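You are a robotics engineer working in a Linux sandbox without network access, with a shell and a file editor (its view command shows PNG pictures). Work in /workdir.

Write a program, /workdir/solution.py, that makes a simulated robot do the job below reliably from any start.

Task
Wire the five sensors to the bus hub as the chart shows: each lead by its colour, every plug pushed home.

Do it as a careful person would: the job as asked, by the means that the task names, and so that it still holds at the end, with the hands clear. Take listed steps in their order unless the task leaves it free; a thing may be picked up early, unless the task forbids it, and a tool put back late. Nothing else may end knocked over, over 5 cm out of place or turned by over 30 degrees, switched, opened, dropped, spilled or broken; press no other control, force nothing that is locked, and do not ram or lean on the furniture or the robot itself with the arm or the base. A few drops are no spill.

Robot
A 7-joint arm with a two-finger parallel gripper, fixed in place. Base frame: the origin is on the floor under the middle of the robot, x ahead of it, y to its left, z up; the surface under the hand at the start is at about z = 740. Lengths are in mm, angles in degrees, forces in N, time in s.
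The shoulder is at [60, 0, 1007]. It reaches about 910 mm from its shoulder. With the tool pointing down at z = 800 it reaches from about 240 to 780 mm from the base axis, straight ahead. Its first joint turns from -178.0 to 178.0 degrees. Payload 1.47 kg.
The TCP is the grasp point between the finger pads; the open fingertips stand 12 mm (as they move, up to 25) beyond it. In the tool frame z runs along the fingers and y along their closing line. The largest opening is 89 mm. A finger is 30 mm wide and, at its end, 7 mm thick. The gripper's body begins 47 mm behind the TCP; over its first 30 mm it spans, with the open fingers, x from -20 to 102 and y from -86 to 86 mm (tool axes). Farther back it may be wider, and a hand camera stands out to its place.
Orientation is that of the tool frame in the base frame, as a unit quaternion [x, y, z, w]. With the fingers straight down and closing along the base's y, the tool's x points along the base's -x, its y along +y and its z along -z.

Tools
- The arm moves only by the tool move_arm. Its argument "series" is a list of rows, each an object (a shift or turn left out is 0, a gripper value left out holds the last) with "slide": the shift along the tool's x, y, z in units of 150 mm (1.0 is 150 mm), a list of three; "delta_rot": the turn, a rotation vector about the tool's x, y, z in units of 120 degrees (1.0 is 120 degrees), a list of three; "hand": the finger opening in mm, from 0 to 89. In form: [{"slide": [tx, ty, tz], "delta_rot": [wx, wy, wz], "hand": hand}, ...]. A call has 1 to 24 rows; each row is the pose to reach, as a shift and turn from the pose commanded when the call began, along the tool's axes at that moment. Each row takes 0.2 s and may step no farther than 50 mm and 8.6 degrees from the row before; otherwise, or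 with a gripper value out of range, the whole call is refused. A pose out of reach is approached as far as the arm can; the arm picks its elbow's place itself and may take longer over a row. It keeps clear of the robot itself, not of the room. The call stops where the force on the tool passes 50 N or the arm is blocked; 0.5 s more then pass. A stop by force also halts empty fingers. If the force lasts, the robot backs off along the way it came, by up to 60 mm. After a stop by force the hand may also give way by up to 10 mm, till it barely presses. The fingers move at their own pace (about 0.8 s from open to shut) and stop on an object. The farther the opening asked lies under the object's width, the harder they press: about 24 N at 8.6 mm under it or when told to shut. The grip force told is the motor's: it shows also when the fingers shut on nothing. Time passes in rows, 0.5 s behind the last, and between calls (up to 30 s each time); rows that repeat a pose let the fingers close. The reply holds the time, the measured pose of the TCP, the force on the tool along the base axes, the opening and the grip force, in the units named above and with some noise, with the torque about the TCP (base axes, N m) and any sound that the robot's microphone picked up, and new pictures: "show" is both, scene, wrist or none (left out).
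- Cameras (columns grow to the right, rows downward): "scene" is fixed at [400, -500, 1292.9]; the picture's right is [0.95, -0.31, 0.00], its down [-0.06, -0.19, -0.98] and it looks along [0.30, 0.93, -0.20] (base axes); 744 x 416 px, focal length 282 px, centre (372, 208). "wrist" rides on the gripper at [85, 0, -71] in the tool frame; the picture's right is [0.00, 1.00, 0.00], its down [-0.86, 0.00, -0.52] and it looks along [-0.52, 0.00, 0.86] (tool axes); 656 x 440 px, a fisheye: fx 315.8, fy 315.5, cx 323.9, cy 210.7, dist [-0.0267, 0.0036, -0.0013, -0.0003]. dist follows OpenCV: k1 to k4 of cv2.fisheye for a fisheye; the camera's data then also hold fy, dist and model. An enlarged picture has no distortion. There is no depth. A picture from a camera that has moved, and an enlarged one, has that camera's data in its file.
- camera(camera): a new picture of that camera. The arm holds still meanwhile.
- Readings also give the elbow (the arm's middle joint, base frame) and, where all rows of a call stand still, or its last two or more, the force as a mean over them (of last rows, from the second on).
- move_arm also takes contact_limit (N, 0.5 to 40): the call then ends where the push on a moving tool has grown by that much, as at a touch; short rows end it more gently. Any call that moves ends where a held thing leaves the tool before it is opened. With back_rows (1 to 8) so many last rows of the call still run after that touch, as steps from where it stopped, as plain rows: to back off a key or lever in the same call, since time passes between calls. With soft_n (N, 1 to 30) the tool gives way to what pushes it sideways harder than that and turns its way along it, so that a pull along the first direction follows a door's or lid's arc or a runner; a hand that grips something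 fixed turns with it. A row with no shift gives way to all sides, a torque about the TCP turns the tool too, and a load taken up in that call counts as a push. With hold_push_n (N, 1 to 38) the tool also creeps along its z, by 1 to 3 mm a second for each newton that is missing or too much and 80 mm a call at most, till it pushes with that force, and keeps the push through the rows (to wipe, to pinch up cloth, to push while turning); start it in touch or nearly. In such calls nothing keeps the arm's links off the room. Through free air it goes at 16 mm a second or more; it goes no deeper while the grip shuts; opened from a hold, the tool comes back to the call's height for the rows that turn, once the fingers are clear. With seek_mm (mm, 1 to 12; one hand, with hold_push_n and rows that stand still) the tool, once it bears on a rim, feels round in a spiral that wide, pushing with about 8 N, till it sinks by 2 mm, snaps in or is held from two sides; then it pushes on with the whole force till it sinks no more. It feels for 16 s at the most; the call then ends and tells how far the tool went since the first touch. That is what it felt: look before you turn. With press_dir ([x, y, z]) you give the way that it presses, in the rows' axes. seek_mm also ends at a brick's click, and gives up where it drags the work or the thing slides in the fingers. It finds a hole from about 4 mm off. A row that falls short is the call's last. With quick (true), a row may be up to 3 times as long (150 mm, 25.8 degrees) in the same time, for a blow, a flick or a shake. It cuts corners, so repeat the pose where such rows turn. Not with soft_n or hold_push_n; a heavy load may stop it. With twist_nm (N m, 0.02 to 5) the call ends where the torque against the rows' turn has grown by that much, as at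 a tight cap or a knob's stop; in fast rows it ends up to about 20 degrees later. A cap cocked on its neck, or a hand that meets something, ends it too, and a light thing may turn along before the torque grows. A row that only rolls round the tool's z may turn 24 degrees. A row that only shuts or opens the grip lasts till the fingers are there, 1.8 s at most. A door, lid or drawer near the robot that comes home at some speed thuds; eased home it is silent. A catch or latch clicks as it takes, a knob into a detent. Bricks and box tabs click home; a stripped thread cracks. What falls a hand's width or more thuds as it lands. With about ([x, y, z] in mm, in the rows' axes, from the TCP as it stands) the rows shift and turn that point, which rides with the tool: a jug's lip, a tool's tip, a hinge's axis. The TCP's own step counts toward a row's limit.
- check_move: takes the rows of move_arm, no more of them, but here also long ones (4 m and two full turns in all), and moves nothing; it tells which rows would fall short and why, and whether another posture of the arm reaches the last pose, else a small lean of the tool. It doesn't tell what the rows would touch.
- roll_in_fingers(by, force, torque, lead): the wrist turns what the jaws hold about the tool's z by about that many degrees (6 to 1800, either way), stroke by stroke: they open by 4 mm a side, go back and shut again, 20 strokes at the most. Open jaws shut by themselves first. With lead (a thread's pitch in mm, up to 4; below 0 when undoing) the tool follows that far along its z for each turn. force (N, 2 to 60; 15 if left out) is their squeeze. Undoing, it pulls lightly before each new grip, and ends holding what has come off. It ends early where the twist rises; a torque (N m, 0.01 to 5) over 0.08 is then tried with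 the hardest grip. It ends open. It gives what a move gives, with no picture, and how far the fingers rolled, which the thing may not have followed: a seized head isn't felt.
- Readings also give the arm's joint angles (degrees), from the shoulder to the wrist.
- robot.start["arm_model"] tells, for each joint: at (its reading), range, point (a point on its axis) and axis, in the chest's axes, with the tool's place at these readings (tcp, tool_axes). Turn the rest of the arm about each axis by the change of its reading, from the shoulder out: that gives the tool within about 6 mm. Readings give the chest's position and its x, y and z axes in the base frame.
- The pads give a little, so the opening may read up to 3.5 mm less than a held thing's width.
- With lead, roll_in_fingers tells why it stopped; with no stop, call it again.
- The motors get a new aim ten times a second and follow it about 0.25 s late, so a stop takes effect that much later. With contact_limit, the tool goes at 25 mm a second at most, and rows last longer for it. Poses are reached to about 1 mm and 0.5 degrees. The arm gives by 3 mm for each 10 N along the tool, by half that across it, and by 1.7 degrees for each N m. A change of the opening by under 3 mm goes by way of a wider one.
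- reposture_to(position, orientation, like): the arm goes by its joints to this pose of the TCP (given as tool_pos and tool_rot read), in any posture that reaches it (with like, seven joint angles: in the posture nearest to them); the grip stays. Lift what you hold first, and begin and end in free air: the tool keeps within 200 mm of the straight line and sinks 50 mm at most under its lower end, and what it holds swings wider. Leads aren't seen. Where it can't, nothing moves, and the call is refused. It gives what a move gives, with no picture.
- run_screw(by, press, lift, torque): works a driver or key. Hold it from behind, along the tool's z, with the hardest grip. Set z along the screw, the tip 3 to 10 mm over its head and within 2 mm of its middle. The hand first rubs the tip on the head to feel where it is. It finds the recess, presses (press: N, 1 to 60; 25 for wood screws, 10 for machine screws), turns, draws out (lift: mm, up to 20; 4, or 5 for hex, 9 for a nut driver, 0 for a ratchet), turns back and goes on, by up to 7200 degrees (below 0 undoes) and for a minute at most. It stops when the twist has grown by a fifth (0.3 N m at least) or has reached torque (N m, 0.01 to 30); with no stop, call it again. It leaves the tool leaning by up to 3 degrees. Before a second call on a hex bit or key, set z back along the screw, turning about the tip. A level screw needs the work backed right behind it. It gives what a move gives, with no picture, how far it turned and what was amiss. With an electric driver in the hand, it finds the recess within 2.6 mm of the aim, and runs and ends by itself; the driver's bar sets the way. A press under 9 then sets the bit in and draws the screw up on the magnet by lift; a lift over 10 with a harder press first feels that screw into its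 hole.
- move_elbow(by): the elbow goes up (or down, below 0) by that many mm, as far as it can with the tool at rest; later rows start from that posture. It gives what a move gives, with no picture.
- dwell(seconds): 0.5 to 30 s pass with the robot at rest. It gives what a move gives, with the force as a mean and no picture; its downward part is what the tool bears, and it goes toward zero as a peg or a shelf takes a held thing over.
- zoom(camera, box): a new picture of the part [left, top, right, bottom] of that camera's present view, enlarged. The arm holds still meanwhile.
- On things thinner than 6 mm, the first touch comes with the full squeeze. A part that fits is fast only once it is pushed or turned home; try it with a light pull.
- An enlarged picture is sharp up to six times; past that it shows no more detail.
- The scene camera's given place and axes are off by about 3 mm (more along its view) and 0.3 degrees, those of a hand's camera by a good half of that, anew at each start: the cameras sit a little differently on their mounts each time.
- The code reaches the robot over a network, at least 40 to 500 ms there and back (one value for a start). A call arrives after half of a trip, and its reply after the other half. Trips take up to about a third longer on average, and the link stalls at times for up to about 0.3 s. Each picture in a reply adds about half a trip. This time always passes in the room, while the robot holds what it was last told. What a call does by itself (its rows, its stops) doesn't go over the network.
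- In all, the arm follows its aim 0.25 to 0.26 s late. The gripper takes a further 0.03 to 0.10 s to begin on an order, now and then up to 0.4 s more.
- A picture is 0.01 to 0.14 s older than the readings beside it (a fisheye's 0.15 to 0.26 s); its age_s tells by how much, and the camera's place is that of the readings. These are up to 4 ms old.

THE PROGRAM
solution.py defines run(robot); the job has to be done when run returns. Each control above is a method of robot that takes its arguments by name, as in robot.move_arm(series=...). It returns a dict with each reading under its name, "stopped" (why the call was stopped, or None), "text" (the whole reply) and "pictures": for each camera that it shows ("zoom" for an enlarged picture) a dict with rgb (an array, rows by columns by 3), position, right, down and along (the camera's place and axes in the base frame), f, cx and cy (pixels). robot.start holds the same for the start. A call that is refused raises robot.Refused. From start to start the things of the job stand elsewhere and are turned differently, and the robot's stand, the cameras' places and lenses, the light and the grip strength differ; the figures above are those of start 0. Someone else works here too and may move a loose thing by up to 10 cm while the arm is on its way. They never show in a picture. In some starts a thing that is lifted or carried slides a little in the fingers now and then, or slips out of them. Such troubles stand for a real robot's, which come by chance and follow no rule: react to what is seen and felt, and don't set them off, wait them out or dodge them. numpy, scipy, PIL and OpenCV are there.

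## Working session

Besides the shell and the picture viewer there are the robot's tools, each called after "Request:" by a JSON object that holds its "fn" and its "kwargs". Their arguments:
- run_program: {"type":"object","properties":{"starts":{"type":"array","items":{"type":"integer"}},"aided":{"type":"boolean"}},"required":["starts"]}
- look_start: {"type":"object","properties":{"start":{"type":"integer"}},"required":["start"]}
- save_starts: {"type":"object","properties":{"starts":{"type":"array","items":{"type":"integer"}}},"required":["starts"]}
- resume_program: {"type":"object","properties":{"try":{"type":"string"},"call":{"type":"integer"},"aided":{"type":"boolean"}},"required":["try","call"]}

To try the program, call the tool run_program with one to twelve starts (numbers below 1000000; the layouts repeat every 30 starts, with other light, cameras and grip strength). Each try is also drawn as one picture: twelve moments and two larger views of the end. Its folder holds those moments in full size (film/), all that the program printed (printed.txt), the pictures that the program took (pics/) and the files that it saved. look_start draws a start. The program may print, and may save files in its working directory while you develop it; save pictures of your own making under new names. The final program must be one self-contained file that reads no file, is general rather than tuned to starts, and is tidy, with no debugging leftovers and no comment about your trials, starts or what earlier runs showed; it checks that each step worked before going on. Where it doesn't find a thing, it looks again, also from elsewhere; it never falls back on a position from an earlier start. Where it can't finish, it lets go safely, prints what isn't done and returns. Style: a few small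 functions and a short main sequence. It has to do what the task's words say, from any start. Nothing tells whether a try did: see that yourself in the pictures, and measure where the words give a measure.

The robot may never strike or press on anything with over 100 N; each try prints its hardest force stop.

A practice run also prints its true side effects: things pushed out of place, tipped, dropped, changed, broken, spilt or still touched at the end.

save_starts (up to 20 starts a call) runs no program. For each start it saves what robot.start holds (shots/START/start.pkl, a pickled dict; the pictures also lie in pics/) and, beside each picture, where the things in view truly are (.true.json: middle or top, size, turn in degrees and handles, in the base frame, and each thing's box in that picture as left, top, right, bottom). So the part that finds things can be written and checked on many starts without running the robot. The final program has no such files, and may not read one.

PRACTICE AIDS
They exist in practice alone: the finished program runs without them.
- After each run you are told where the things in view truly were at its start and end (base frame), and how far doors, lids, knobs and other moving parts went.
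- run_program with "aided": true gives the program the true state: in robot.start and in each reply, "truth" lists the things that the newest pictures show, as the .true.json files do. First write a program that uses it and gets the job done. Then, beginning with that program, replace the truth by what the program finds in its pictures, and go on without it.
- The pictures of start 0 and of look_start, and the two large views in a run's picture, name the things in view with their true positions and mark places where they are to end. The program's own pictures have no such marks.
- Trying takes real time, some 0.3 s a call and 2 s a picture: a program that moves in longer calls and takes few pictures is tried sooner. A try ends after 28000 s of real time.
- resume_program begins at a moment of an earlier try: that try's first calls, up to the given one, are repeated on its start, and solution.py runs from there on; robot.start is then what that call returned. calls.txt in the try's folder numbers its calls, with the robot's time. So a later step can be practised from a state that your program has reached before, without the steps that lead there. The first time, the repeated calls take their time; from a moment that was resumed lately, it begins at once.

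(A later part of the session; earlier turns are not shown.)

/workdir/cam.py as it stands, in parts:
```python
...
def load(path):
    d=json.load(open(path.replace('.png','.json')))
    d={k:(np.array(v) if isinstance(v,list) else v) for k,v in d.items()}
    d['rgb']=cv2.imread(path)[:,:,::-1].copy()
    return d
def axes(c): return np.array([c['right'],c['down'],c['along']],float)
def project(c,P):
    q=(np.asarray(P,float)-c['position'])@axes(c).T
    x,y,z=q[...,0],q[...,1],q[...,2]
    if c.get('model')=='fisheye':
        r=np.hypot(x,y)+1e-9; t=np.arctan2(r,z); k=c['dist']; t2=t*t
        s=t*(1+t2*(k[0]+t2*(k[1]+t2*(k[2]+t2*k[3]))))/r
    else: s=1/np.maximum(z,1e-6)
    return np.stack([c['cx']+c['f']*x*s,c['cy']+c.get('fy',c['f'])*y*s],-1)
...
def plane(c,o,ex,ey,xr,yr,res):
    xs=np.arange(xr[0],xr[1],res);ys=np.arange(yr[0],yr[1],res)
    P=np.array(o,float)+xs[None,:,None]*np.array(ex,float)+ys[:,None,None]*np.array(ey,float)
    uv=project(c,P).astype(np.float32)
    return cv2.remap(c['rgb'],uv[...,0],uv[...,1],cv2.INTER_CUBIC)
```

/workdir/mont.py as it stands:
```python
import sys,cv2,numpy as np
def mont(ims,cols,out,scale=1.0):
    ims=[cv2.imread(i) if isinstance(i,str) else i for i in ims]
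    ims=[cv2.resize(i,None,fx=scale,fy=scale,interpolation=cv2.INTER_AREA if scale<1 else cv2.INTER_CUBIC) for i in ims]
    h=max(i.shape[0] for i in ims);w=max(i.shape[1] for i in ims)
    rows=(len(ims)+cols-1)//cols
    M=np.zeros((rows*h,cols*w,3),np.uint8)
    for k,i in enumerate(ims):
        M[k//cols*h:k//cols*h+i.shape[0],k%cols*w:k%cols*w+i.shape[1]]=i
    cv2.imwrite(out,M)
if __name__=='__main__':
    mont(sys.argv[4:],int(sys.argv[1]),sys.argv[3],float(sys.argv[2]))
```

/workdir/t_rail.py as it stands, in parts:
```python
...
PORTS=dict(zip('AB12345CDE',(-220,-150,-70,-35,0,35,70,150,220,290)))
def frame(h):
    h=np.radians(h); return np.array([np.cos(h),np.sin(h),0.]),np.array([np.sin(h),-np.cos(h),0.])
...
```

```bash
cd /workdir; cat > t_cal.py <<'E'
from cam import *
from t_rail import frame,PORTS
from mont import mont
import pickle,sys,glob
from scipy.optimize import least_squares
from scipy.spatial.transform import Rotation as Rot
UP=np.array([0,0,1.])
def fixed(c,e):
    A=axes(c); B=Rot.from_rotvec(e[3:],degrees=True).as_matrix()@A
    return dict(c,position=c['position']+e[:3]@A,right=B[0],down=B[1],along=B[2])
RES=0.4
def shape(kind):
    x,y=np.meshgrid(*[np.arange(-14,14.01,RES)]*2)
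    if kind=='ring':
        r=np.hypot(x,y); t=(np.clip((7.5-r)/RES+.5,0,1)-0.7*np.clip((2.4-r)/RES+.5,0,1))
        k=int(round(3.2/RES)); t=t[k:-k,k:-k]
    else:
        m=np.maximum(abs(x),abs(y)); t=np.clip((11-m)/RES+.5,0,1)-0.3*(m<7)
    return cv2.GaussianBlur(t.astype(np.float32),(0,0),1.5)
def peak(m):
    _,v,_,(x,y)=cv2.minMaxLoc(m)
    if not(0<x<m.shape[1]-1 and 0<y<m.shape[0]-1): return 0,0,0
    par=lambda a,b,c:0.5*(a-c)/(a-2*b+c-1e-12)
    return v,x+par(*m[y,x-1:x+2])-(m.shape[1]-1)/2,y+par(*m[y-1:y+2,x])-(m.shape[0]-1)/2
def mark(x,s,kind):
    f,r=frame(x[3]); return x[:3]+r*s+(0 if kind=='ring' else f*x[10]+UP*x[11])
def measure(views,x,search,kinds):
    obs=[]; f,r=frame(x[3])
    for i,c0 in enumerate(views):
        c=fixed(c0,x[4:10]); c['rgb']=np.log(c['rgb'].mean(2).astype(np.float32)+20)
        for kind in kinds:
            T=shape(kind); half=(T.shape[0]-1)/2*RES+round(search/RES)*RES; ey=UP if kind=='ring' else f
            for n,s in PORTS.items():
                P=mark(x,s,kind); u,v=project(c,P)
                if not(v>15 and(v<240 or v<370 and abs(u-c['cx'])<75) and np.hypot(u-c['cx'],v-c['cy'])<290): continue
                q,dx,dy=peak(cv2.matchTemplate(plane(c,P,r,ey,(-half,half+.01),(-half,half+.01),RES),T,cv2.TM_CCOEFF_NORMED))
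                if q>0.65: obs.append((i,s,kind,project(c,P+(r*dx+ey*dy)*RES),q))
    return obs
def solve(views,x0,obs,free):
    def res(x):
        cs=[fixed(c,x[4:10]) for c in views]
        return np.r_[np.concatenate([project(cs[i],mark(x,s,k))-uv for i,s,k,uv,q in obs])/0.3,x[4:7]/1.5,x[7:10]/0.17,(x[10:]-[16.5,24])/free]
    o=least_squares(res,x0,loss='soft_l1')
    return o.x,o.fun[:2*len(obs)].reshape(-1,2)*0.3,np.sqrt(np.diag(np.linalg.inv(o.jac.T@o.jac)))
if __name__=='__main__':
  for d in sorted(glob.glob('runs/006*')):
    h,O,out=pickle.load(open(d+'/ex.pkl','rb'))
    views=[r['pictures']['wrist'] for r in out[-7:]]
    x=np.r_[O[:2],772,h,np.zeros(6),16.5,24]
    for search,kinds,free in((12,['label'],0.01),(4,['label','ring'],5),(2,['label','ring'],5)):
        obs=measure(views,x,search,kinds); x,e,sd=solve(views,x,obs,free)
    A=axes(views[0])@Rot.from_quat(out[-7]['tool_rot']).as_matrix()
    print(d,len(obs),np.round(x,2),'tool',np.round(x[4:7]@A,2),'rms',np.sqrt((e**2).mean()).round(2))
    print('   ',[np.round(e[[o[0]==i for o in obs]].mean(0),2).tolist() for i in range(7)])
  print(sd.round(2))
E
python3 t_cal.py
```

```text
runs/006_start0 72 [ 3.6966e+02  5.9740e+02  7.7211e+02  4.5120e+01  1.8200e+00  1.1800e+00
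  1.7400e+00  1.7000e-01 -3.8000e-01 -5.0000e-02  1.7100e+01  2.4070e+01] tool [-1.91  1.82  0.87] rms 0.35
    [[-0.08, -0.52], [0.09, 0.13], [-0.06, -0.35], [0.15, 0.14], [-0.68, 0.25], [-0.09, -0.17], [0.29, 0.6]]
runs/006_start13 75 [ 4.7651e+02  4.9066e+02  7.7220e+02  4.4990e+01 -2.8000e-01 -4.8000e-01
  1.7700e+00  1.7000e-01  1.0000e-02 -3.0000e-02  1.7220e+01  2.3610e+01] tool [-0.5  -0.28  1.76] rms 0.32
    [[-0.11, 0.05], [0.1, -0.04], [0.07, 0.23], [-0.24, -0.26], [-0.73, -0.48], [0.35, 0.22], [0.11, 0.17]]
runs/006_start2 75 [ 4.0463e+02  5.6152e+02  7.7187e+02  4.4910e+01 -6.0000e-02 -1.1900e+00
 -3.4800e+00  7.0000e-02 -4.0000e-02  6.0000e-02  1.7460e+01  2.3340e+01] tool [ 2.82 -0.07 -2.37] rms 0.25
    [[-0.03, -0.19], [-0.02, -0.02], [0.04, 0.04], [-0.14, -0.16], [-0.3, -0.09], [0.23, 0.08], [0.13, 0.33]]
runs/006_start24 71 [ 4.0712e+02  5.6229e+02  7.7209e+02  4.5100e+01 -7.0000e-02 -5.3000e-01
  9.3000e-01 -4.0000e-02  1.0000e-01 -2.0000e-02  1.7150e+01  2.3840e+01] tool [-0.02 -0.07  1.07] rms 0.28
    [[0.12, -0.1], [-0.03, -0.08], [-0.07, 0.2], [0.01, -0.39], [-0.18, -0.01], [-0.04, 0.16], [0.19, 1.0]]
runs/006_start26 75 [ 3.7058e+02  5.2753e+02  7.7212e+02  4.5060e+01 -2.6000e-01  4.9000e-01
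  4.3000e+00  1.0000e-01 -1.9000e-01 -1.0000e-02  1.7110e+01  2.3830e+01] tool [-2.64 -0.27  3.43] rms 0.3
    [[0.12, -0.14], [0.02, -0.06], [-0.29, 0.13], [0.34, -0.43], [-0.57, 0.11], [-0.25, 0.09], [0.24, 0.38]]
runs/006_start5 74 [ 3.7052e+02  5.9886e+02  7.7130e+02  4.5200e+01  2.3100e+00  1.4400e+00
  1.5300e+00  4.0000e-02 -2.7000e-01  5.0000e-02  1.7280e+01  2.3880e+01] tool [-2.03  2.31  0.56] rms 0.27
    [[0.41, -0.25], [-0.1, -0.06], [0.09, 0.06], [-0.04, -0.07], [-0.32, -0.0], [0.08, 0.06], [-0.11, 0.73]]
runs/006_start6 78 [ 4.4143e+02  5.2593e+02  7.7212e+02  4.4930e+01 -1.1400e+00  4.5000e-01
  3.1000e-01  1.5000e-01 -4.0000e-02 -1.8000e-01  1.7220e+01  2.3900e+01] tool [-0.54 -1.14  0.03] rms 0.42
    [[-0.43, -0.18], [0.49, -0.05], [-0.57, 0.76], [0.23, -0.31], [-0.17, -0.12], [-0.15, 0.03], [0.46, 0.35]]
runs/006_start8 75 [ 5.8463e+02  5.8120e+01  7.7262e+02  1.2000e-01 -2.5300e+00 -1.0000e-02
 -2.3900e+00  3.1000e-01 -1.7000e-01  2.0000e-02  1.6880e+01  2.4150e+01] tool [ 1.24 -2.53 -2.05] rms 0.42
    [[-0.01, -0.4], [0.05, 0.08], [-0.59, -0.15], [0.43, 0.01], [0.12, 0.78], [-0.72, -0.26], [0.13, 0.28]]
[0.25 0.22 0.36 0.04 0.29 0.33 0.23 0.04 0.04 0.03 0.39 0.35]
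```

```bash
cd /workdir; mkdir -p src; cat > src/10_head.py <<'E'
"""Wire the five sensors to the bus hub as the chart behind the rail shows."""
import cv2
import numpy as np
from scipy import ndimage
from scipy.optimize import least_squares, linear_sum_assignment
from scipy.spatial.transform import Rotation as Rot

UP = np.array([0.0, 0.0, 1.0])
SHOULDER = np.array([60.0, 0.0, 1007.0])
NOMINAL_BENCH = 740.0

# The rail: each port's place along it from port 3, and the heights over the bench (mm).
PORTS = dict(zip("AB12345CDE", (-220, -150, -70, -35, 0, 35, 70, 150, 220, 290)))
PORT_HEIGHT, LABEL_HEIGHT, LABEL_BACK = 32.0, 55.9, 17.2

# A plug: a square body with a pin. Its place is the middle of the body's front face.
BODY_WIDTH, BODY_LENGTH, PIN_LENGTH = 12.0, 28.0, 14.0
COLOURS = ("red", "yellow", "green", "blue", "black")

# The fingers, nearly shut: how far they stand beyond the TCP, and half their width.
FINGER_REACH, FINGER_HALF = 24.5, 15.0


def ahead(heading):
    return np.array([np.cos(np.radians(heading)), np.sin(np.radians(heading)), 0.0])


def rightward(heading):
    return ahead(heading - 90)


def heading_of(vector):
    return np.degrees(np.arctan2(vector[1], vector[0]))


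def wrap(angle):
    return (angle + 180) % 360 - 180


def tool_axes(heading, pitch=0.0):
    """Fingers down with the camera facing along heading; pitch leans the fingertips forward."""
    down = np.column_stack([-ahead(heading), -rightward(heading), -UP])
    return Rot.from_rotvec(rightward(heading) * pitch, degrees=True).as_matrix() @ down


# ---------------------------------------------------------------- camera geometry

def camera_axes(cam):
    return np.array([cam["right"], cam["down"], cam["along"]], float)


def remounted(cam, error):
    """The picture with its camera shifted (mm) and turned (degrees) in the camera's own axes."""
    axes = camera_axes(cam)
    right, down, along = Rot.from_rotvec(error[3:], degrees=True).as_matrix() @ axes
    return dict(cam, position=cam["position"] + error[:3] @ axes, right=right, down=down, along=along)


def project(cam, points):
    x, y, z = np.moveaxis((np.asarray(points, float) - cam["position"]) @ camera_axes(cam).T, -1, 0)
    if cam.get("model") == "fisheye":
        radius = np.hypot(x, y) + 1e-9
        angle = np.arctan2(radius, z)
        scale = angle * np.polyval([*cam["dist"][::-1], 1], angle ** 2) / radius
    else:
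        scale = 1 / np.maximum(z, 1e-3)
    return np.stack([cam["cx"] + cam["f"] * x * scale, cam["cy"] + cam.get("fy", cam["f"]) * y * scale], -1)


def grid(origin, across, up, xs, ys):
    return origin + xs[None, :, None] * across + ys[:, None, None] * up


def sample(cam, image, points):
    """The image's values at a grid of points in the room."""
    uv = project(cam, points).astype(np.float32)
    return cv2.remap(image, uv[..., 0], uv[..., 1], cv2.INTER_LINEAR, borderMode=cv2.BORDER_REPLICATE)


def unhidden(cam, points):
    """Whether points show in a whole hand picture, clear of its rim and of the open gripper."""
    u, v = np.moveaxis(project(cam, points) - [cam["cx"], cam["cy"]], -1, 0)
    return (v > 4 - cam["cy"]) & (np.hypot(u, v) < 305) & ((v < 35) | (v < 160) & (abs(u) < 75))


def log_grey(cam):
    return np.log(cam["rgb"].mean(2).astype(np.float32) + 25)


def blur(image, sigma):
    return cv2.GaussianBlur(np.asarray(image, np.float32), (0, 0), sigma)

E
cat > src/20_arm.py <<'E'

# ---------------------------------------------------------------- the arm

class Arm:
    """Moves the tool to poses in the base frame and takes pictures with the hand's camera."""

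    def __init__(self, robot):
        self.robot = robot
        self.mount_error = np.zeros(6)
        self.heard = ""
        self.note(robot.start)

    def note(self, reply):
        self.reply = reply
        self.pos = np.array(reply["tool_pos"], float)
        self.axes = Rot.from_quat(reply["tool_rot"]).as_matrix()
        self.force = np.array(reply.get("mean force", reply["ft_force"]), float)
        self.opening = reply["opening"]
        self.heard += " ".join(line for line in reply["text"].splitlines() if line.startswith("heard"))
        dbg_reply(self)  #DBG

    def rows(self, poses, step=45.0, turn=8.0):
        """Rows that lead from the present pose through the poses along straight lines."""
        rows, pos, axes = [], self.pos, self.axes
        for next_pos, next_axes in poses:
            spin = Rot.from_matrix(axes.T @ next_axes).as_rotvec()
            count = int(max(np.linalg.norm(next_pos - pos) / step, np.degrees(np.linalg.norm(spin)) / turn)) + 1
            for part in np.arange(1, count + 1) / count:
                slide = self.axes.T @ (pos + part * (next_pos - pos) - self.pos)
                rot = Rot.from_matrix(self.axes.T @ axes) * Rot.from_rotvec(part * spin)
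                rows.append({"slide": (slide / 150).tolist(), "delta_rot": (rot.as_rotvec(degrees=True) / 120).tolist()})
            pos, axes = next_pos, next_axes
        return rows

    def go(self, pos, axes=None, hand=None, step=45.0, rest=1, **options):
        """One straight move; true unless it was stopped."""
        axes = self.axes if axes is None else axes
        for _ in range(6):
            rows = self.rows([(pos, axes)], step)
            series = (rows + rows[-1:] * rest)[:24]
            if hand is not None:
                series = [dict(row, hand=hand) for row in series]
            self.note(self.robot.move_arm(series=series, **options))
            if self.reply["stopped"] or len(rows) + rest <= 24:
                break
        return not self.reply["stopped"]

    def settle(self, pos, axes, within=0.5):
        """Correct the pose until the readings agree with it."""
        for _ in range(4):
            turn = np.degrees(Rot.from_matrix(self.axes.T @ axes).magnitude())
            if np.linalg.norm(pos - self.pos) < within and turn < within:
                break
            self.go(pos, axes)

    def grip(self, opening):
        self.note(self.robot.move_arm(series=[{"hand": opening}] * 2))

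    def look(self):
        self.note(self.robot.dwell(seconds=0.5))
        return dbg_pic(self, remounted(self.robot.camera(camera="wrist")["pictures"]["wrist"], self.mount_error))

    def zoom(self, box):
        picture = self.robot.zoom(camera="wrist", box=[int(edge) for edge in box])["pictures"]["zoom"]
        return dbg_pic(self, remounted(picture, self.mount_error))

    def wrist_side(self):
        return 1 if self.reply["joint angles"][6] > 0 else -1

    def reposture(self, pos, axes, side):
        """Go by the joints to a pose, with the last joint wound to the given side."""
        like = [heading_of(pos - SHOULDER) + 35 * side, 35, -45 * side, 100, 35 * side, 55, 150 * side]
        try:
            self.note(self.robot.reposture_to(position=pos.tolist(), like=like,
                                              orientation=Rot.from_matrix(axes).as_quat().tolist()))
        except self.robot.Refused as why:
            dbg('refused', why)  #DBG
            return False
        return True

    def travel(self, pos, axes, side=None, hand=None):
        """Take the empty hand through free air to a pose, in a posture that is clear of the joints' ends."""
        twist = wrist_twist(pos, axes)
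        if side is None:
            side = self.wrist_side() if -self.wrist_side() * twist < twist_room(pos, axes) else np.sign(twist)
        joints = self.reply["joint angles"]
        turned = abs(wrap(heading_of(axes[:, 1]) - heading_of(self.axes[:, 1]))) > 120
        if side != self.wrist_side() or abs(joints[0]) > 135 or abs(joints[2]) > 135 or turned:
            high = max(pos[2], NOMINAL_BENCH + 190)
            if self.pos[2] < high - 20:
                self.go(np.r_[self.pos[:2], high], rest=0)
            self.reposture(np.r_[pos[:2], high], axes, side)
        self.go(pos, axes, hand=hand)
        return np.linalg.norm(self.pos - pos) < 10


def wrist_twist(pos, axes):
    """The tool's heading less its bearing from the shoulder; at 0 the last joint is at its ends."""
    return wrap(heading_of(axes[:, 1]) - 90 - heading_of(pos - SHOULDER))


def stretch(pos, axes):
    """How far the wrist is from the shoulder."""
    return np.linalg.norm(pos - 247 * axes[:, 2] - SHOULDER)


def twist_room(pos, axes):
    """How far the elbow's swing lets the twist pass the last joint's end."""
    return np.interp(stretch(pos, axes), (450, 600, 705), (25, 15, 2))

E
cat > src/30_rail.py <<'E'

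# ---------------------------------------------------------------- the rail

class Rail:
    """The rail's pose: port 3's mouth, and the heading in which plugs go in."""

    def __init__(self, origin, heading):
        self.origin, self.heading = np.array(origin, float), heading
        self.inward, self.along = ahead(heading), rightward(heading)
        self.bench = self.origin[2] - PORT_HEIGHT

    def at(self, along, out, height):
        """The point so far along the rail, out from its face and over the bench."""
        return self.origin + along * self.along - out * self.inward + (height - PORT_HEIGHT) * UP

    def local(self, point):
        offset = point - self.origin
        return np.array([offset @ self.along, -offset @ self.inward, offset[2] + PORT_HEIGHT])

    def port(self, name):
        return self.at(PORTS[name], 0, PORT_HEIGHT)

    def label(self, name):
        return self.at(PORTS[name], -LABEL_BACK, LABEL_HEIGHT)


def spot_rail(cam):
    """The best match for the row of white labels on top of the rail, and its score."""
    res = 2.5
    along, back = np.meshgrid(np.arange(-240, 310, res), np.arange(-15, 16, res))
    pattern = np.where(abs(along) < 92, 0.2, 0.35)
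    for name, place in PORTS.items():
        if name.isalpha():
            pattern[abs(along - place) < 23] = 0.5
        pattern[(abs(along - place) < 11) & (abs(back) < 11)] = 0.85
    pattern = blur(pattern, 1) - blur(pattern, 5)
    grey, found = log_grey(cam), []
    xs, ys = np.arange(-650, 650, res), np.arange(350, 850, res)
    facing = heading_of(cam["position"] + 150 * ahead(heading_of(cam["along"])))
    for heading in np.arange(facing - 60, facing + 60, 2.0):
        points = grid((NOMINAL_BENCH + LABEL_HEIGHT) * UP, rightward(heading), ahead(heading), xs, ys)
        top = sample(cam, grey, points)
        top = blur(top, 1) - blur(top, 5)
        energy = cv2.matchTemplate(top * top, np.ones_like(pattern), cv2.TM_CCORR) + 0.002 * pattern.size
        match = cv2.matchTemplate(top, pattern, cv2.TM_CCORR) / np.sqrt(energy) / np.linalg.norm(pattern)
        _, score, _, (x, y) = cv2.minMaxLoc(match)
        mouth = points[y + 6, x + 96] - LABEL_BACK * ahead(heading) + (PORT_HEIGHT - LABEL_HEIGHT) * UP
        found.append((score, Rail(mouth, heading)))
    return max(found, key=lambda item: item[0])


def mark_offset(cam, grey, centre, across, up, is_ring, search):
    """Where a port's ring or its top label truly lies near centre, or None."""
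    res = 0.4
    half = 27 if is_ring else 35
    x, y = np.meshgrid(*[np.arange(-half, half + 1) * res] * 2)
    size = np.hypot(x, y) if is_ring else np.maximum(abs(x), abs(y))
    shape = (size < 7.5) - 0.7 * (size < 2.4) if is_ring else (size < 11) - 0.3 * (size < 7)
    reach = int(search / res)
    span = np.arange(-half - reach, half + reach + 1) * res
    match = cv2.matchTemplate(sample(cam, grey, grid(centre, across, up, span, span)), blur(shape, 1.5),
                              cv2.TM_CCOEFF_NORMED)
    _, score, _, (i, j) = cv2.minMaxLoc(match)
    if score < 0.65 or min(i, j) == 0 or max(i, j) == 2 * reach:
        return None
    dx, dy = (0.5 * (a - c) / (a - 2 * b + c - 1e-9) for a, b, c in (match[j, i - 1:i + 2], match[j - 1:j + 2, i]))
    return centre + res * ((i + dx - reach) * across + (j + dy - reach) * up)


def fit_rail(views, rail):
    """Fit the rail's pose and the camera's mounting error to the marks; also gives how many agree."""
    state = np.r_[rail.origin, rail.heading, np.zeros(6)]
    agree = 0
    for search, kinds in ((14, [Rail.label]), (4, [Rail.label, Rail.port]), (2, [Rail.label, Rail.port])):
        seen = []
        for index, view in enumerate(views):
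            cam, grey = remounted(view, state[4:]), log_grey(view)
            for kind in kinds:
                up = UP if kind is Rail.port else rail.inward
                for name in PORTS:
                    if unhidden(cam, kind(rail, name)):
                        point = mark_offset(cam, grey, kind(rail, name), rail.along, up, kind is Rail.port, search)
                        if point is not None:
                            seen.append((index, kind, name, project(cam, point)))
        if len(seen) < 12:
            return rail, state[4:], 0

        def misfit(x):
            cams, guess = [remounted(view, x[4:]) for view in views], Rail(x[:3], x[3])
            pixels = [project(cams[index], kind(guess, name)) - uv for index, kind, name, uv in seen]
            return np.r_[np.ravel(pixels) / 0.3, x[4:] / [1.5, 1.5, 2.5, 0.17, 0.17, 0.17]]

        fit = least_squares(misfit, state, loss="soft_l1")
        state, rail = fit.x, Rail(fit.x[:3], fit.x[3])
        agree = np.sum(np.hypot(*fit.fun[:-6].reshape(-1, 2).T) < 4)
    dbg('rail', np.round(state, 2).tolist(), agree, len(seen), 'rms', (0.3 * np.sqrt((fit.fun[:-6] ** 2).mean())).round(2))  #DBG
    return rail, state[4:], agree


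def view_from(arm, rail, along, out, height, turn=0.0, pitch=0.0):
    arm.travel(rail.at(along, out, height), tool_axes(rail.heading + turn, pitch), hand=89)
    return arm.look()


def find_rail(arm):
    """Look round for the rail, then measure it, and the camera's mounting, from close by."""
    bearing = heading_of(arm.pos - SHOULDER)
    for turn in (None, 0, -35, 35, -70, 70, -105, 105):
        if turn is not None:
            arm.travel(460 * ahead(bearing + turn) + (NOMINAL_BENCH + 310) * UP, tool_axes(bearing + turn - 15))
        score, rail = spot_rail(arm.look())
        dbg('spot', turn, score, rail.origin, rail.heading)  #DBG
        if score < 0.48:
            continue
        views = [view_from(arm, rail, 35, 115, 270)]
        score, rail = spot_rail(views[0])
        dbg('spot again', score, rail.origin, rail.heading)  #DBG
        if score < 0.48:
            continue
        for pose in ((-90, 60, 135, 20, 15), (-60, 30, 130, 0, 0), (30, 110, 150, -10, 30), (170, 50, 135, -35, 10)):
            views.append(view_from(arm, rail, *pose))
        rail, error, agree = fit_rail(views, rail)
        if agree >= 30:
            arm.mount_error = error
            return rail
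    return None

E
cat > src/00_dbg.py <<'E'
import pickle, time
_LOG = open('log.txt', 'w'); _PICS = []; _T = [0.0]
def dbg(*a):
    print(f'{_T[0]:.0f}', *[np.round(x, 2).tolist() if isinstance(x, (np.ndarray, float, np.floating)) else x for x in a], file=_LOG, flush=True)
def dbg_reply(arm):
    r = arm.reply; _T[0] = r['t']
    ex = [l for l in r['text'].split('\n') if l.split(':')[0] not in ('t', 'tool_pos', 'tool_rot', 'ft_force', 'ft_torque', 'opening', 'grasp_force', 'joint angles', 'elbow', 'chest position', 'chest axes', 'mean force') and not l.startswith('joints')]
    print('      .', r['t'], r['tool_pos'], 'F', np.round(arm.force, 1).tolist(), 'o', r['opening'], 'q', np.round(r['joint angles']).astype(int).tolist(), [e[:110] for e in ex] or '', file=_LOG, flush=True)
def dbg_pic(arm, cam):
    n = len(_PICS); _PICS.append(0)
    arm.truth = getattr(arm.robot, 'truth', None)
    d = {k: v for k, v in cam.items() if k != 'rgb'}
    d.update(png=cv2.imencode('.png', cam['rgb'])[1].tobytes(), pos=arm.pos, axes=arm.axes, opening=arm.opening, truth=arm.truth, t=_T[0], rail=getattr(arm, 'dbg_rail', None))
    with open('pics.pkl', 'ab') as f: pickle.dump(d, f)
    dbg('pic', n, cam.get('model', 'zoom'))
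    cam['n'] = n
    return cam
class Spy:
    def __init__(s, r): s._r = r; s.start = r.start; s.Refused = r.Refused; s.truth = r.start.get('truth'); s.calls = 0
    def __getattr__(s, n):
        def f(**k):
            s.calls += 1
            o = getattr(s._r, n)(**k)
            if 'truth' in o: s.truth = o['truth']
            return o
        return f
E
cat > ex4.py <<'E'
def truth_plugs(arm, rail, colour):
    out=[]
    for t in arm.robot.truth:
        if t['name']==colour+' plug':
            h=t['yaw']+90; out.append((np.array(t['centre'])+7*ahead(h),h,t['tilt']))
    return out
def show_truth(arm,rail):
    dbg('TRUTH',' '.join(f"{c[:3]}{np.round(rail.local(p)).astype(int).tolist()}{wrap(h-rail.heading):.0f}/{t}" for c in COLOURS for p,h,t in truth_plugs(arm,rail,c)))
def run(robot):
    arm=Arm(Spy(robot)); rail=find_rail(arm); arm.dbg_rail=(rail.origin,rail.heading)
    view_from(arm,rail,35,130,270,0,45)
    plan=[('red','B1'),('black','5C'),('green','3A'),('yellow','D2'),('blue','4E')]
    for colour,ports in plan:
      for port in ports:
        view_from(arm,rail,35,200,250); show_truth(arm,rail)
        free=[p for p in truth_plugs(arm,rail,colour) if rail.local(p[0])[2]<20]
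        if not free: continue
        sgn=1 if PORTS[port]==max(PORTS[p] for p in ports) else -1
        front,h,_=max(free,key=lambda p:sgn*rail.local(p[0])[0])
        best=None
        for pitch in (0,5,10,15,20):
            R0,R1=tool_axes(h,pitch),tool_axes(rail.heading,pitch)
            a=np.radians(pitch)
            up=FINGER_REACH*np.cos(a)+FINGER_HALF*np.sin(a)+1.5-6
            back=FINGER_REACH*np.sin(a)+FINGER_HALF*np.cos(a)+3
            p0=front-back*ahead(h)+up*UP; p1=rail.port(port)-back*rail.inward+up*UP
            if max(stretch(p0,R0),stretch(p1,R1))<700: break
        m={s:min(twist_room(p,R)+s*wrist_twist(p,R) for p,R in((p0,R0),(p1,R1))) for s in(-1,1)}
        side=arm.wrist_side() if m[arm.wrist_side()]>0 else max(m,key=m.get)
        dbg('=== ',colour,port,'pitch',pitch,'margins',m,side)
        arm.travel(p0+90*UP+40*ahead(h),R0,side,hand=89); arm.look()
        arm.go(p0+25*UP,R0,hand=22); arm.settle(p0+25*UP,R0,1)
        arm.go(p0+10*UP,R0); arm.go(p0,R0,contact_limit=6); dbg('err',arm.pos-p0)
        arm.grip(0); hold=arm.axes.T@(front-arm.pos); dbg('hold',hold,arm.opening)
        arm.go(arm.pos+50*UP-10*ahead(h),step=25)
        arm.zoom([224,160,424,360]); show_truth(arm,rail)
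        tcp=lambda out,dz=0:rail.port(port)-(out+PIN_LENGTH)*rail.inward-R1@hold+dz*UP
        arm.go(tcp(45,25),R1,step=25)
        arm.go(tcp(45),R1,step=25)
        arm.zoom([224,160,424,360]); show_truth(arm,rail)
        for out in (20,10,4): arm.go(tcp(out),R1); dbg('err',rail.local(arm.pos)-rail.local(tcp(out)))
        arm.heard=''
        arm.go(tcp(-9),R1,contact_limit=5,step=3); dbg('stage1',rail.local(arm.pos)-rail.local(tcp(0)))
        if (arm.pos-tcp(0))@rail.inward<3:
            arm.note(arm.robot.move_arm(series=[{}]*3,hold_push_n=18,seek_mm=5,press_dir=(arm.axes.T@rail.inward).tolist()))
        else: arm.go(arm.pos+16*rail.inward,contact_limit=16,step=3)
        dbg('stage2',rail.local(arm.pos)-rail.local(tcp(0)),arm.heard)
        arm.go(arm.pos+0.15*(arm.force@rail.inward)*rail.inward)
        arm.grip(22); arm.go(arm.pos+60*UP)
    view_from(arm,rail,35,200,250); show_truth(arm,rail)
    view_from(arm,rail,35,100,150,0,20)
E
cat src/10_head.py src/00_dbg.py src/20_arm.py src/30_rail.py ex4.py > solution.py
```

```text
(no output)
```

Request:
{"fn": "run_program", "kwargs": {"starts": [0,3,13,24], "aided": true}}

```text
start 0: the program ran to its end; ended at 360 s after 276 calls; force stops 4, the hardest at 62 N; side effects: none; picture: runs/007_start0/film.png
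truly, at the start (base frame, mm): red lead middle [203.0, 510.0, 742.0]; red plug middle [234.0, 636.0, 746.0], turned -24.0 degrees; red plug middle [278.0, 617.0, 746.0], turned -24.0 degrees; yellow lead middle [436.0, 204.0, 742.0]; yellow plug middle [453.0, 333.0, 746.0], turned -18.0 degrees; yellow plug middle [499.0, 318.0, 746.0], turned -18.0 degrees; green lead middle [411.0, 351.0, 742.0]; green plug middle [494.0, 450.0, 746.0], turned -51.0 degrees; green plug middle [525.0, 413.0, 746.0], turned -51.0 degrees; blue lead middle [161.0, 605.0, 742.0]; blue plug middle [183.0, 733.0, 746.0], turned -20.0 degrees; blue plug middle [228.0, 716.0, 746.0], turned -20.0 degrees; black lead middle [344.0, 405.0, 742.0]; black plug middle [397.0, 524.0, 746.0], turned -35.0 degrees; black plug middle [437.0, 497.0, 746.0], turned -35.0 degrees
truly, at the end (base frame, mm): red lead middle [214.0, 570.0, 755.0]; red plug middle [260.0, 698.0, 772.0], turned -47.0 degrees; red plug middle [317.0, 642.0, 772.0], turned -45.0 degrees; yellow lead middle [418.0, 445.0, 776.0]; yellow plug middle [341.0, 617.0, 772.0], turned -44.0 degrees; yellow plug middle [520.0, 435.0, 772.0], turned -45.0 degrees; green lead middle [228.0, 604.0, 762.0]; green plug middle [209.0, 746.0, 772.0], turned -44.0 degrees; green plug middle [366.0, 593.0, 772.0], turned -45.0 degrees; blue lead middle [343.0, 464.0, 757.0]; blue plug middle [189.0, 618.0, 747.0], turned 51.0 degrees; blue plug middle [522.0, 381.0, 748.0], turned -58.0 degrees; black lead middle [351.0, 430.0, 755.0]; black plug middle [416.0, 543.0, 772.0], turned -45.0 degrees; black plug middle [471.0, 486.0, 772.0], turned -43.0 degrees; orange brush block middle [11.0, 753.0, 777.0], turned -45.0 degrees

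start 3: the program ran to its end; ended at 384 s after 290 calls; force stops 1, the hardest at 64 N; side effects: none; picture: runs/007_start3/film.png
truly, at the start (base frame, mm): red lead middle [405.0, 246.0, 742.0]; red plug middle [532.0, 274.0, 746.0], turned -88.0 degrees; red plug middle [533.0, 226.0, 746.0], turned -88.0 degrees; yellow lead middle [310.0, -38.0, 742.0]; yellow plug middle [439.0, -48.0, 746.0], turned -105.0 degrees; yellow plug middle [427.0, -94.0, 746.0], turned -105.0 degrees; green lead middle [348.0, 41.0, 742.0]; green plug middle [475.0, 70.0, 746.0], turned -88.0 degrees; green plug middle [476.0, 22.0, 746.0], turned -88.0 degrees; blue lead middle [378.0, 380.0, 742.0]; blue plug middle [507.0, 395.0, 746.0], turned -94.0 degrees; blue plug middle [504.0, 347.0, 746.0], turned -94.0 degrees; black lead middle [424.0, 172.0, 742.0]; black plug middle [554.0, 179.0, 746.0], turned -98.0 degrees; black plug middle [547.0, 131.0, 746.0], turned -98.0 degrees
truly, at the end (base frame, mm): red lead middle [452.0, 267.0, 755.0]; red plug middle [578.0, 310.0, 772.0], turned -90.0 degrees; red plug middle [578.0, 230.0, 772.0], turned -90.0 degrees; yellow lead middle [470.0, 67.0, 756.0]; yellow plug middle [578.0, 195.0, 772.0], turned -90.0 degrees; yellow plug middle [578.0, -60.0, 772.0], turned -90.0 degrees; green lead middle [453.0, 181.0, 748.0]; green plug middle [505.0, 69.0, 746.0], turned -160.0 degrees; green plug middle [578.0, 160.0, 772.0], turned -90.0 degrees; blue lead middle [532.0, -3.0, 768.0]; blue plug middle [578.0, 125.0, 772.0], turned -90.0 degrees; blue plug middle [561.0, -104.0, 749.0], turned 91.0 degrees; black lead middle [463.0, 47.0, 759.0]; black plug middle [576.0, 90.0, 772.0], turned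 -90.0 degrees; black plug middle [578.0, 10.0, 772.0], turned -90.0 degrees; orange brush block middle [440.0, 525.0, 777.0], turned -90.0 degrees

start 13: the program ran to its end; ended at 391 s after 280 calls; force stops 2, the hardest at 66 N; side effects: none; picture: runs/007_start13/film.png
truly, at the start (base frame, mm): red lead middle [284.0, 327.0, 742.0]; red plug middle [317.0, 452.0, 746.0], turned -25.0 degrees; red plug middle [360.0, 432.0, 746.0], turned -25.0 degrees; yellow lead middle [399.0, 189.0, 742.0]; yellow plug middle [476.0, 293.0, 746.0], turned -47.0 degrees; yellow plug middle [509.0, 258.0, 746.0], turned -47.0 degrees; green lead middle [448.0, 234.0, 747.0]; green plug middle [529.0, 331.0, 746.0], turned -50.0 degrees; green plug middle [560.0, 295.0, 746.0], turned -50.0 degrees; blue lead middle [202.0, 454.0, 742.0]; blue plug middle [243.0, 577.0, 746.0], turned -29.0 degrees; blue plug middle [285.0, 554.0, 746.0], turned -29.0 degrees; black lead middle [382.0, 371.0, 742.0]; black plug middle [439.0, 488.0, 746.0], turned -37.0 degrees; black plug middle [478.0, 459.0, 746.0], turned -37.0 degrees; knurled ring nut middle [39.0, 590.0, 746.0], turned -45.0 degrees
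truly, at the end (base frame, mm): red lead middle [382.0, 429.0, 747.0]; red plug middle [375.0, 560.0, 746.0], turned -4.0 degrees; red plug middle [423.0, 536.0, 772.0], turned -45.0 degrees; yellow lead middle [484.0, 355.0, 761.0]; yellow plug middle [448.0, 511.0, 772.0], turned -44.0 degrees; yellow plug middle [628.0, 331.0, 772.0], turned -44.0 degrees; green lead middle [527.0, 380.0, 772.0]; green plug middle [397.0, 416.0, 751.0], turned 25.0 degrees; green plug middle [467.0, 440.0, 752.0], turned -14.0 degrees; blue lead middle [479.0, 330.0, 758.0]; blue plug middle [497.0, 461.0, 772.0], turned -43.0 degrees; blue plug middle [603.0, 352.0, 748.0], turned -66.0 degrees; black lead middle [480.0, 319.0, 754.0]; black plug middle [522.0, 437.0, 772.0], turned -45.0 degrees; black plug middle [578.0, 381.0, 772.0], turned -46.0 degrees; orange brush block middle [117.0, 647.0, 777.0], turned -45.0 degrees

start 24: the program ran to its end; ended at 360 s after 273 calls; force stops 3, the hardest at 61 N; side effects: none; picture: runs/007_start24/film.png
truly, at the start (base frame, mm): red lead middle [209.0, 392.0, 742.0]; red plug middle [260.0, 511.0, 746.0], turned -34.0 degrees; red plug middle [299.0, 484.0, 746.0], turned -34.0 degrees; yellow lead middle [326.0, 226.0, 742.0]; yellow plug middle [383.0, 343.0, 746.0], turned -37.0 degrees; yellow plug middle [422.0, 314.0, 746.0], turned -37.0 degrees; green lead middle [427.0, 280.0, 743.0]; green plug middle [484.0, 396.0, 746.0], turned -37.0 degrees; green plug middle [522.0, 367.0, 746.0], turned -37.0 degrees; blue lead middle [61.0, 602.0, 742.0]; blue plug middle [170.0, 672.0, 746.0], turned -68.0 degrees; blue plug middle [188.0, 628.0, 746.0], turned -68.0 degrees; black lead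 middle [342.0, 427.0, 742.0]; black plug middle [345.0, 557.0, 746.0], turned -12.0 degrees; black plug middle [392.0, 547.0, 746.0], turned -12.0 degrees
truly, at the end (base frame, mm): red lead middle [241.0, 540.0, 755.0]; red plug middle [295.0, 662.0, 772.0], turned -47.0 degrees; red plug middle [351.0, 606.0, 772.0], turned 131.0 degrees; yellow lead middle [391.0, 415.0, 756.0]; yellow plug middle [377.0, 582.0, 772.0], turned -45.0 degrees; yellow plug middle [557.0, 401.0, 772.0], turned -45.0 degrees; green lead middle [279.0, 582.0, 765.0]; green plug middle [293.0, 629.0, 749.0], turned -39.0 degrees; green plug middle [402.0, 557.0, 772.0], turned -45.0 degrees; blue lead middle [465.0, 384.0, 765.0]; blue plug middle [426.0, 532.0, 772.0], turned -45.0 degrees; blue plug middle [607.0, 352.0, 772.0], turned -45.0 degrees; black lead middle [521.0, 329.0, 757.0]; black plug middle [446.0, 382.0, 748.0], turned -179.0 degrees; black plug middle [466.0, 389.0, 748.0], turned -115.0 degrees; orange brush block middle [46.0, 718.0, 777.0], turned -45.0 degrees
```

```bash
cd /workdir; grep -v '^      \.' runs/007_start0/log.txt | grep -v ' pic ' | cut -c1-330 | head -120
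```

```text
1 spot None 0.56 [368.08, 593.57, 772.0] 42.62
6 spot again 0.55 [369.81, 591.5, 772.0] 44.3
20 rail [370.93, 596.89, 771.96, 45.13, 0.66, 1.55, 1.94, 0.18, -0.36, 0.02] 60 60 rms 0.19
29 TRUTH red[-127, 62, 6]21/90 red[-83, 45, 6]21/90 yel[241, 123, 6]27/90 yel[284, 101, 6]27/90 gre[192, 10, 6]-6/91 gre[240, 15, 6]-6/90 blu[-232, 30, 6]25/90 blu[-188, 10, 6]25/91 bla[69, 26, 6]10/90 bla[116, 17, 6]10/90
29 ===  red B pitch 5 margins {-1: np.float64(20.752215980283907), 1: np.float64(-26.34398077862189)} -1
36 err [0.52, 0.55, 0.49]
37 hold [-17.24, 0.28, 23.66] 11.7
39 TRUTH red[-124, 72, 56]21/90 red[-83, 45, 6]21/90 yel[241, 123, 6]27/90 yel[284, 101, 6]27/90 gre[192, 10, 6]-6/91 gre[240, 15, 6]-6/90 blu[-232, 30, 6]25/90 blu[-188, 10, 6]25/91 bla[69, 26, 6]10/90 bla[116, 17, 6]10/90
41 TRUTH red[-149, 58, 32]-0/90 red[-82, 44, 6]13/90 yel[241, 123, 6]27/90 yel[284, 101, 6]27/90 gre[192, 10, 6]-6/91 gre[240, 15, 6]-6/90 blu[-232, 30, 6]25/90 blu[-188, 10, 6]25/91 bla[69, 26, 6]10/90 bla[116, 17, 6]10/90
43 err [0.23, 0.32, 0.47]
44 err [-0.46, 0.28, 0.37]
45 err [0.12, -0.08, -0.33]
46 stage1 [-0.43, -2.59, -0.03]
50 stage2 [-1.53, -15.6, 1.17] heard: snap
57 TRUTH red[-150, 0, 32]-0/89 red[-81, 44, 6]12/90 yel[241, 123, 6]27/90 yel[284, 101, 6]27/90 gre[192, 10, 6]-6/91 gre[240, 15, 6]-6/90 blu[-232, 30, 6]25/90 blu[-188, 10, 6]25/91 bla[69, 26, 6]10/90 bla[116, 17, 6]10/90
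57 ===  red 1 pitch 0 margins {-1: np.float64(23.356989717726464), 1: np.float64(-18.5091843309702)} -1
66 err [-0.41, -0.07, -0.8]
67 hold [-18.37, -0.21, 19.3] 12.1
69 TRUTH red[-150, 0, 32]-0/89 red[-79, 55, 57]12/90 yel[241, 123, 6]27/90 yel[284, 101, 6]27/90 gre[192, 10, 6]-6/91 gre[240, 15, 6]-6/90 blu[-232, 30, 6]25/90 blu[-188, 10, 6]25/91 bla[69, 26, 6]10/90 bla[116, 17, 6]10/90
71 TRUTH red[-150, 0, 32]-0/89 red[-70, 58, 31]-0/90 yel[241, 123, 6]27/90 yel[284, 101, 6]27/90 gre[192, 10, 6]-6/91 gre[240, 15, 6]-6/90 blu[-232, 30, 6]25/90 blu[-188, 10, 6]25/91 bla[69, 26, 6]10/90 bla[116, 17, 6]10/90
72 err [0.97, 0.59, 0.54]
74 err [-0.28, -0.3, -0.16]
74 err [-0.76, 0.11, 0.14]
76 stage1 [0.19, -8.12, 0.14]
78 stage2 [-0.01, -14.84, 0.24] heard: snap
85 TRUTH red[-150, 0, 32]-0/89 red[-70, -1, 32]-0/90 yel[241, 123, 6]27/90 yel[284, 101, 6]27/90 gre[192, 10, 6]-6/91 gre[240, 15, 6]-6/90 blu[-232, 30, 6]25/90 blu[-188, 10, 6]25/91 bla[69, 26, 6]10/90 bla[116, 17, 6]10/90
85 ===  black 5 pitch 0 margins {-1: np.float64(15.802200842183492), 1: np.float64(-1.6213000408654832)} -1
92 err [0.21, 0.11, 0.1]
93 hold [-17.67, -0.46, 20.32] 11.9
94 TRUTH red[-150, 0, 32]-0/89 red[-70, -1, 32]-0/90 yel[241, 123, 6]27/90 yel[284, 101, 6]27/90 gre[192, 10, 6]-6/91 gre[240, 15, 6]-6/90 blu[-232, 30, 6]25/90 blu[-188, 10, 6]25/91 bla[69, 36, 56]10/90 bla[116, 17, 6]10/90
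97 TRUTH red[-150, 0, 32]-0/89 red[-70, -1, 32]-0/90 yel[241, 123, 6]27/90 yel[284, 101, 6]27/90 gre[192, 10, 6]-6/91 gre[240, 15, 6]-6/90 blu[-232, 30, 6]25/90 blu[-188, 10, 6]25/91 bla[70, 59, 32]-0/90 bla[117, 18, 6]10/90
98 err [-0.18, 0.04, 0.03]
99 err [-0.15, -0.42, -0.47]
100 err [0.28, 0.49, -0.07]
102 stage1 [-0.19, -7.6, 0.13]
104 stage2 [0.04, -14.75, 0.33] heard: snap
111 TRUTH red[-150, 0, 32]-0/89 red[-70, -1, 32]-0/90 yel[241, 123, 6]27/90 yel[284, 101, 6]27/90 gre[192, 10, 6]-6/91 gre[240, 15, 6]-6/90 blu[-232, 30, 6]25/90 blu[-188, 10, 6]25/91 bla[70, -1, 32]-0/89 bla[117, 18, 6]10/90
111 ===  black C pitch 0 margins {-1: np.float64(11.230025024714447), 1: np.float64(6.979195581152137)} -1
122 err [-0.09, 0.11, -0.5]
124 hold [-17.38, 0.83, 19.53] 11.9
125 TRUTH red[-150, 0, 32]-0/89 red[-70, -1, 32]-0/90 yel[241, 123, 6]27/90 yel[284, 101, 6]27/90 gre[192, 10, 6]-6/91 gre[240, 15, 6]-6/90 blu[-232, 30, 6]25/90 blu[-188, 10, 6]25/91 bla[70, -1, 32]-0/89 bla[119, 27, 57]10/90
128 TRUTH red[-150, 0, 32]-0/89 red[-70, -1, 32]-0/90 yel[241, 123, 6]27/90 yel[284, 101, 6]27/90 gre[192, 10, 6]-6/91 gre[240, 15, 6]-6/90 blu[-232, 30, 6]25/90 blu[-188, 10, 6]25/91 bla[70, -1, 32]-0/90 bla[150, 59, 32]1/90
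129 err [-0.01, -0.33, -0.89]
130 err [0.51, 0.41, 0.21]
131 err [-0.75, -0.1, 0.31]
133 stage1 [-0.8, -7.76, 0.21]
135 stage2 [-0.85, -14.06, 0.31] heard: snap
141 TRUTH red[-150, 0, 32]-0/89 red[-70, -1, 32]-0/90 yel[241, 123, 6]27/90 yel[284, 101, 6]27/90 gre[192, 10, 6]-6/91 gre[240, 15, 6]-6/90 blu[-232, 30, 6]25/90 blu[-188, 10, 6]25/91 bla[70, -1, 32]-0/90 bla[150, 0, 32]-0/90
141 ===  green 3 pitch 0 margins {-1: np.float64(16.29954138432355), 1: np.float64(-9.835544518884328)} -1
152 err [-0.15, -0.48, 0.4]
153 hold [-18.61, 0.3, 20.19] 11.8
154 TRUTH red[-150, 0, 32]-0/89 red[-70, -1, 32]-0/90 yel[241, 123, 6]27/90 yel[284, 101, 6]27/90 gre[192, 10, 6]-6/91 gre[238, 25, 55]-6/90 bla[70, -1, 32]-0/90 bla[150, 0, 32]-0/90
159 TRUTH red[-150, 0, 32]-0/89 red[-70, -1, 32]-0/90 yel[241, 123, 6]27/90 yel[284, 101, 6]27/90 gre[190, 21, 6]-37/90 gre[1, 59, 33]-0/91 bla[70, -1, 32]-0/90 bla[150, 0, 32]-0/90
160 err [0.05, 0.36, -0.65]
161 err [-0.28, -0.03, 0.35]
162 err [0.22, 0.38, 0.05]
164 stage1 [-0.6, -8.35, 0.05]
166 stage2 [-0.3, -14.99, -0.05] heard: snap
172 TRUTH red[-150, 0, 32]-0/89 red[-70, -1, 32]-0/90 yel[241, 123, 6]27/90 yel[284, 101, 6]27/90 gre[187, 25, 6]-47/90 gre[-1, -1, 32]-0/90 blu[-232, 30, 6]25/90 blu[-188, 10, 6]25/91 bla[70, -1, 32]-0/90 bla[150, 0, 32]-0/90
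172 ===  green A pitch 15 margins {-1: np.float64(37.2565059897819), 1: np.float64(-32.58068201638242)} -1
180 err [-0.88, -5.29, -0.75]
181 hold [-17.84, 4.07, 27.77] 11.9
183 TRUTH red[-150, 0, 32]-0/89 yel[241, 123, 6]27/90 yel[284, 101, 6]27/90 gre[182, 35, 56]-47/90 gre[-1, -1, 32]-0/90 bla[70, -1, 32]-0/90 bla[149, 1, 32]1/90
188 TRUTH red[-150, 0, 32]-0/89 yel[241, 123, 6]27/90 yel[284, 101, 6]27/90 gre[-217, 60, 33]-0/90 gre[-1, -1, 32]-0/90 blu[-232, 30, 6]25/90 blu[-188, 10, 6]25/91 bla[70, -1, 32]-0/90 bla[149, 1, 32]1/90
189 err [0.31, -0.42, -0.76]
190 err [0.19, 0.81, 0.24]
191 err [0.2, -0.12, 0.24]
193 stage1 [-0.35, -2.34, -0.66]
199 stage2 [-3.92, -16.99, 0.84] heard: snap
206 TRUTH red[-150, 0, 32]-0/90 red[-70, -1, 32]-0/90 yel[241, 123, 6]27/90 yel[284, 101, 6]27/90 gre[-220, -1, 32]1/89 gre[-1, -1, 32]-0/90 blu[-232, 30, 6]25/90 blu[-188, 10, 6]25/91 bla[70, -1, 32]-0/90 bla[149, 1, 32]1/90
206 ===  yellow D pitch 0 margins {-1: np.float64(-17.328061830149338), 1: np.float64(13.609857432319366)} 1
220 err [-0.9, 0.06, 0.3]
221 hold [-17.96, -0.45, 20.54] 11.8
222 TRUTH red[-150, 0, 32]-0/90 red[-70, -1, 32]-0/90 yel[241, 123, 6]27/90 yel[289, 110, 56]27/90 gre[-220, -1, 32]1/89 gre[-1, -1, 32]-0/90 blu[-232, 30, 6]25/90 blu[-188, 10, 6]25/91 bla[70, -1, 32]-0/90 bla[149, 1, 32]1/90
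225 TRUTH red[-150, 0, 32]-0/90 red[-70, -1, 32]-0/90 yel[235, 90, 6]-29/90 yel[220, 59, 32]-0/90 gre[-220, -1, 32]1/89 gre[-1, -1, 32]-0/90 blu[-232, 30, 6]25/90 blu[-188, 10, 6]25/91 bla[70, -1, 32]-0/90 bla[149, 1, 32]1/90
226 err [0.07, -0.54, -0.89]
228 err [-0.47, 0.41, 0.71]
229 err [0.39, -0.38, -0.19]
230 stage1 [0.35, -7.48, -0.09]
232 stage2 [0.15, -13.77, -0.09] heard: snap
246 TRUTH red[-150, 0, 32]-0/90 red[-70, -1, 32]-0/90 yel[230, 35, 6]-29/90 yel[220, 0, 32]-0/90 gre[-220, -1, 32]1/89 gre[-1, -1, 32]-0/90 blu[-232, 30, 6]25/90 blu[-188, 10, 6]25/91 bla[70, -1, 32]-0/90 bla[149, 1, 32]1/90
246 ===  yellow 2 pitch 0 margins {-1: np.float64(27.245587119284817), 1: np.float64(-14.124989433524394)} -1
255 err [0.67, 0.63, 0.8]
257 hold [-16.51, -2.16, 21.57] 11.9
258 TRUTH red[-150, 0, 32]-0/90 yel[225, 42, 56]-29/90 yel[220, 0, 33]1/88 gre[-220, -1, 32]1/89 gre[-1, -1, 32]-0/90 bla[70, -1, 32]-0/90 bla[149, 1, 32]1/90
262 TRUTH red[-150, 0, 32]-0/90 yel[-38, 58, 33]-0/89 yel[219, 0, 32]-2/90 gre[-220, -1, 32]1/89 gre[-1, -1, 32]-0/90 bla[70, -1, 32]-0/90 bla[149, 1, 32]1/90
264 err [1.31, 0.55, -0.12]
265 err [-1.0, 0.29, -0.22]
266 err [-0.07, -0.99, 0.98]
267 stage1 [0.29, -0.32, -1.22]
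271 stage2 [1.32, -14.6, 0.68] heard: snap
278 TRUTH red[-150, 0, 32]-0/90 red[-70, -1, 32]-0/90 yel[-35, 0, 32]-0/91 yel[219, 0, 32]-1/90 gre[-220, -1, 32]1/89 gre[-1, -1, 32]-0/90 blu[-232, 30, 6]25/90 blu[-188, 10, 6]25/91 bla[70, -1, 32]-0/90 bla[149, 1, 32]1/90
278 ===  blue 4 pitch 10 margins {-1: np.float64(14.993117073330435), 1: np.float64(-6.385217057481388)} -1
290 err [5.54, -1.78, 12.77]
291 hold [-14.65, 7.48, 39.15] 17.0
292 TRUTH red[-150, 0, 32]-0/90 red[-70, -1, 32]-0/90 yel[-35, 0, 32]-0/91 yel[219, 0, 32]-1/90 gre[-220, 1, 36]8/77 gre[-1, -1, 32]-0/90 blu[-231, 28, 6]25/90 blu[-188, 10, 6]25/91 bla[70, -1, 32]-0/90 bla[149, 1, 32]1/90
297 TRUTH red[-150, 0, 32]-0/90 red[-70, -1, 32]-0/90 yel[-35, 0, 32]-0/91 yel[219, 0, 32]-1/90 gre[-221, 2, 32]-1/91 gre[-1, -1, 32]-0/90 blu[-231, 28, 6]25/90 blu[-188, 10, 6]25/91 bla[70, -1, 32]-0/90 bla[149, 1, 32]1/90
298 err [-0.42, -0.88, -0.67]
299 err [-0.33, 0.56, 0.63]
300 err [-0.04, -0.65, -1.07]
302 stage1 [-0.01, -8.67, 0.63]
304 stage2 [-0.48, -17.09, 1.03] 
310 TRUTH red[-150, 0, 32]-0/90 red[-70, -1, 32]-0/90 yel[-35, 0, 32]-0/91 yel[219, 0, 32]-1/90 gre[-221, 2, 32]-1/91 gre[-1, -1, 32]-0/90 blu[-231, 28, 6]25/90 blu[-188, 10, 6]25/91 bla[70, -1, 32]-0/90 bla[149, 1, 32]1/90
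310 ===  blue E pitch 10 margins {-1: np.float64(7.805730417637543), 1: np.float64(-1.5917253057518757)} -1
321 err [-6.26, 1.82, 0.37]
324 hold [-18.33, -6.41, 26.99] 12.1
325 TRUTH red[-150, 0, 32]-3/91 red[-70, -1, 32]-0/90 yel[-35, 0, 32]-0/91 yel[219, 0, 32]-1/90 gre[-220, 2, 32]1/90 gre[-1, -1, 32]-0/90 blu[-231, 28, 6]25/90 blu[-190, 24, 55]26/90 bla[70, -1, 32]-0/90 bla[149, 1, 32]1/90
331 TRUTH red[-150, 0, 32]-3/91 red[-70, -1, 32]-0/90 yel[-35, 0, 32]5/90 yel[222, 1, 32]15/90 gre[-220, 2, 32]1/90 gre[-1, -1, 32]-0/90 blu[-143, 107, 10]105/75 blu[277, 57, 38]1/90 bla[70, -1, 32]-0/90 bla[149, 1, 32]1/90
332 err [0.78, 3.88, -1.05]
333 err [2.72, 2.64, -1.95]
334 err [2.88, 0.44, -0.75]
336 stage1 [-2.41, -2.0, -1.45]
350 stage2 [-12.03, -2.73, 3.75] 
357 TRUTH red[-150, 0, 32]-2/91 red[-70, -1, 32]-0/90 yel[-36, 0, 32]1/90 yel[220, 3, 32]-0/90 gre[-220, 2, 32]1/90 gre[-1, -1, 32]-0/90 blu[-151, 114, 7]96/78 blu[261, 40, 8]-13/90 bla[70, -1, 32]-0/90 bla[149, 1, 32]2/90
```

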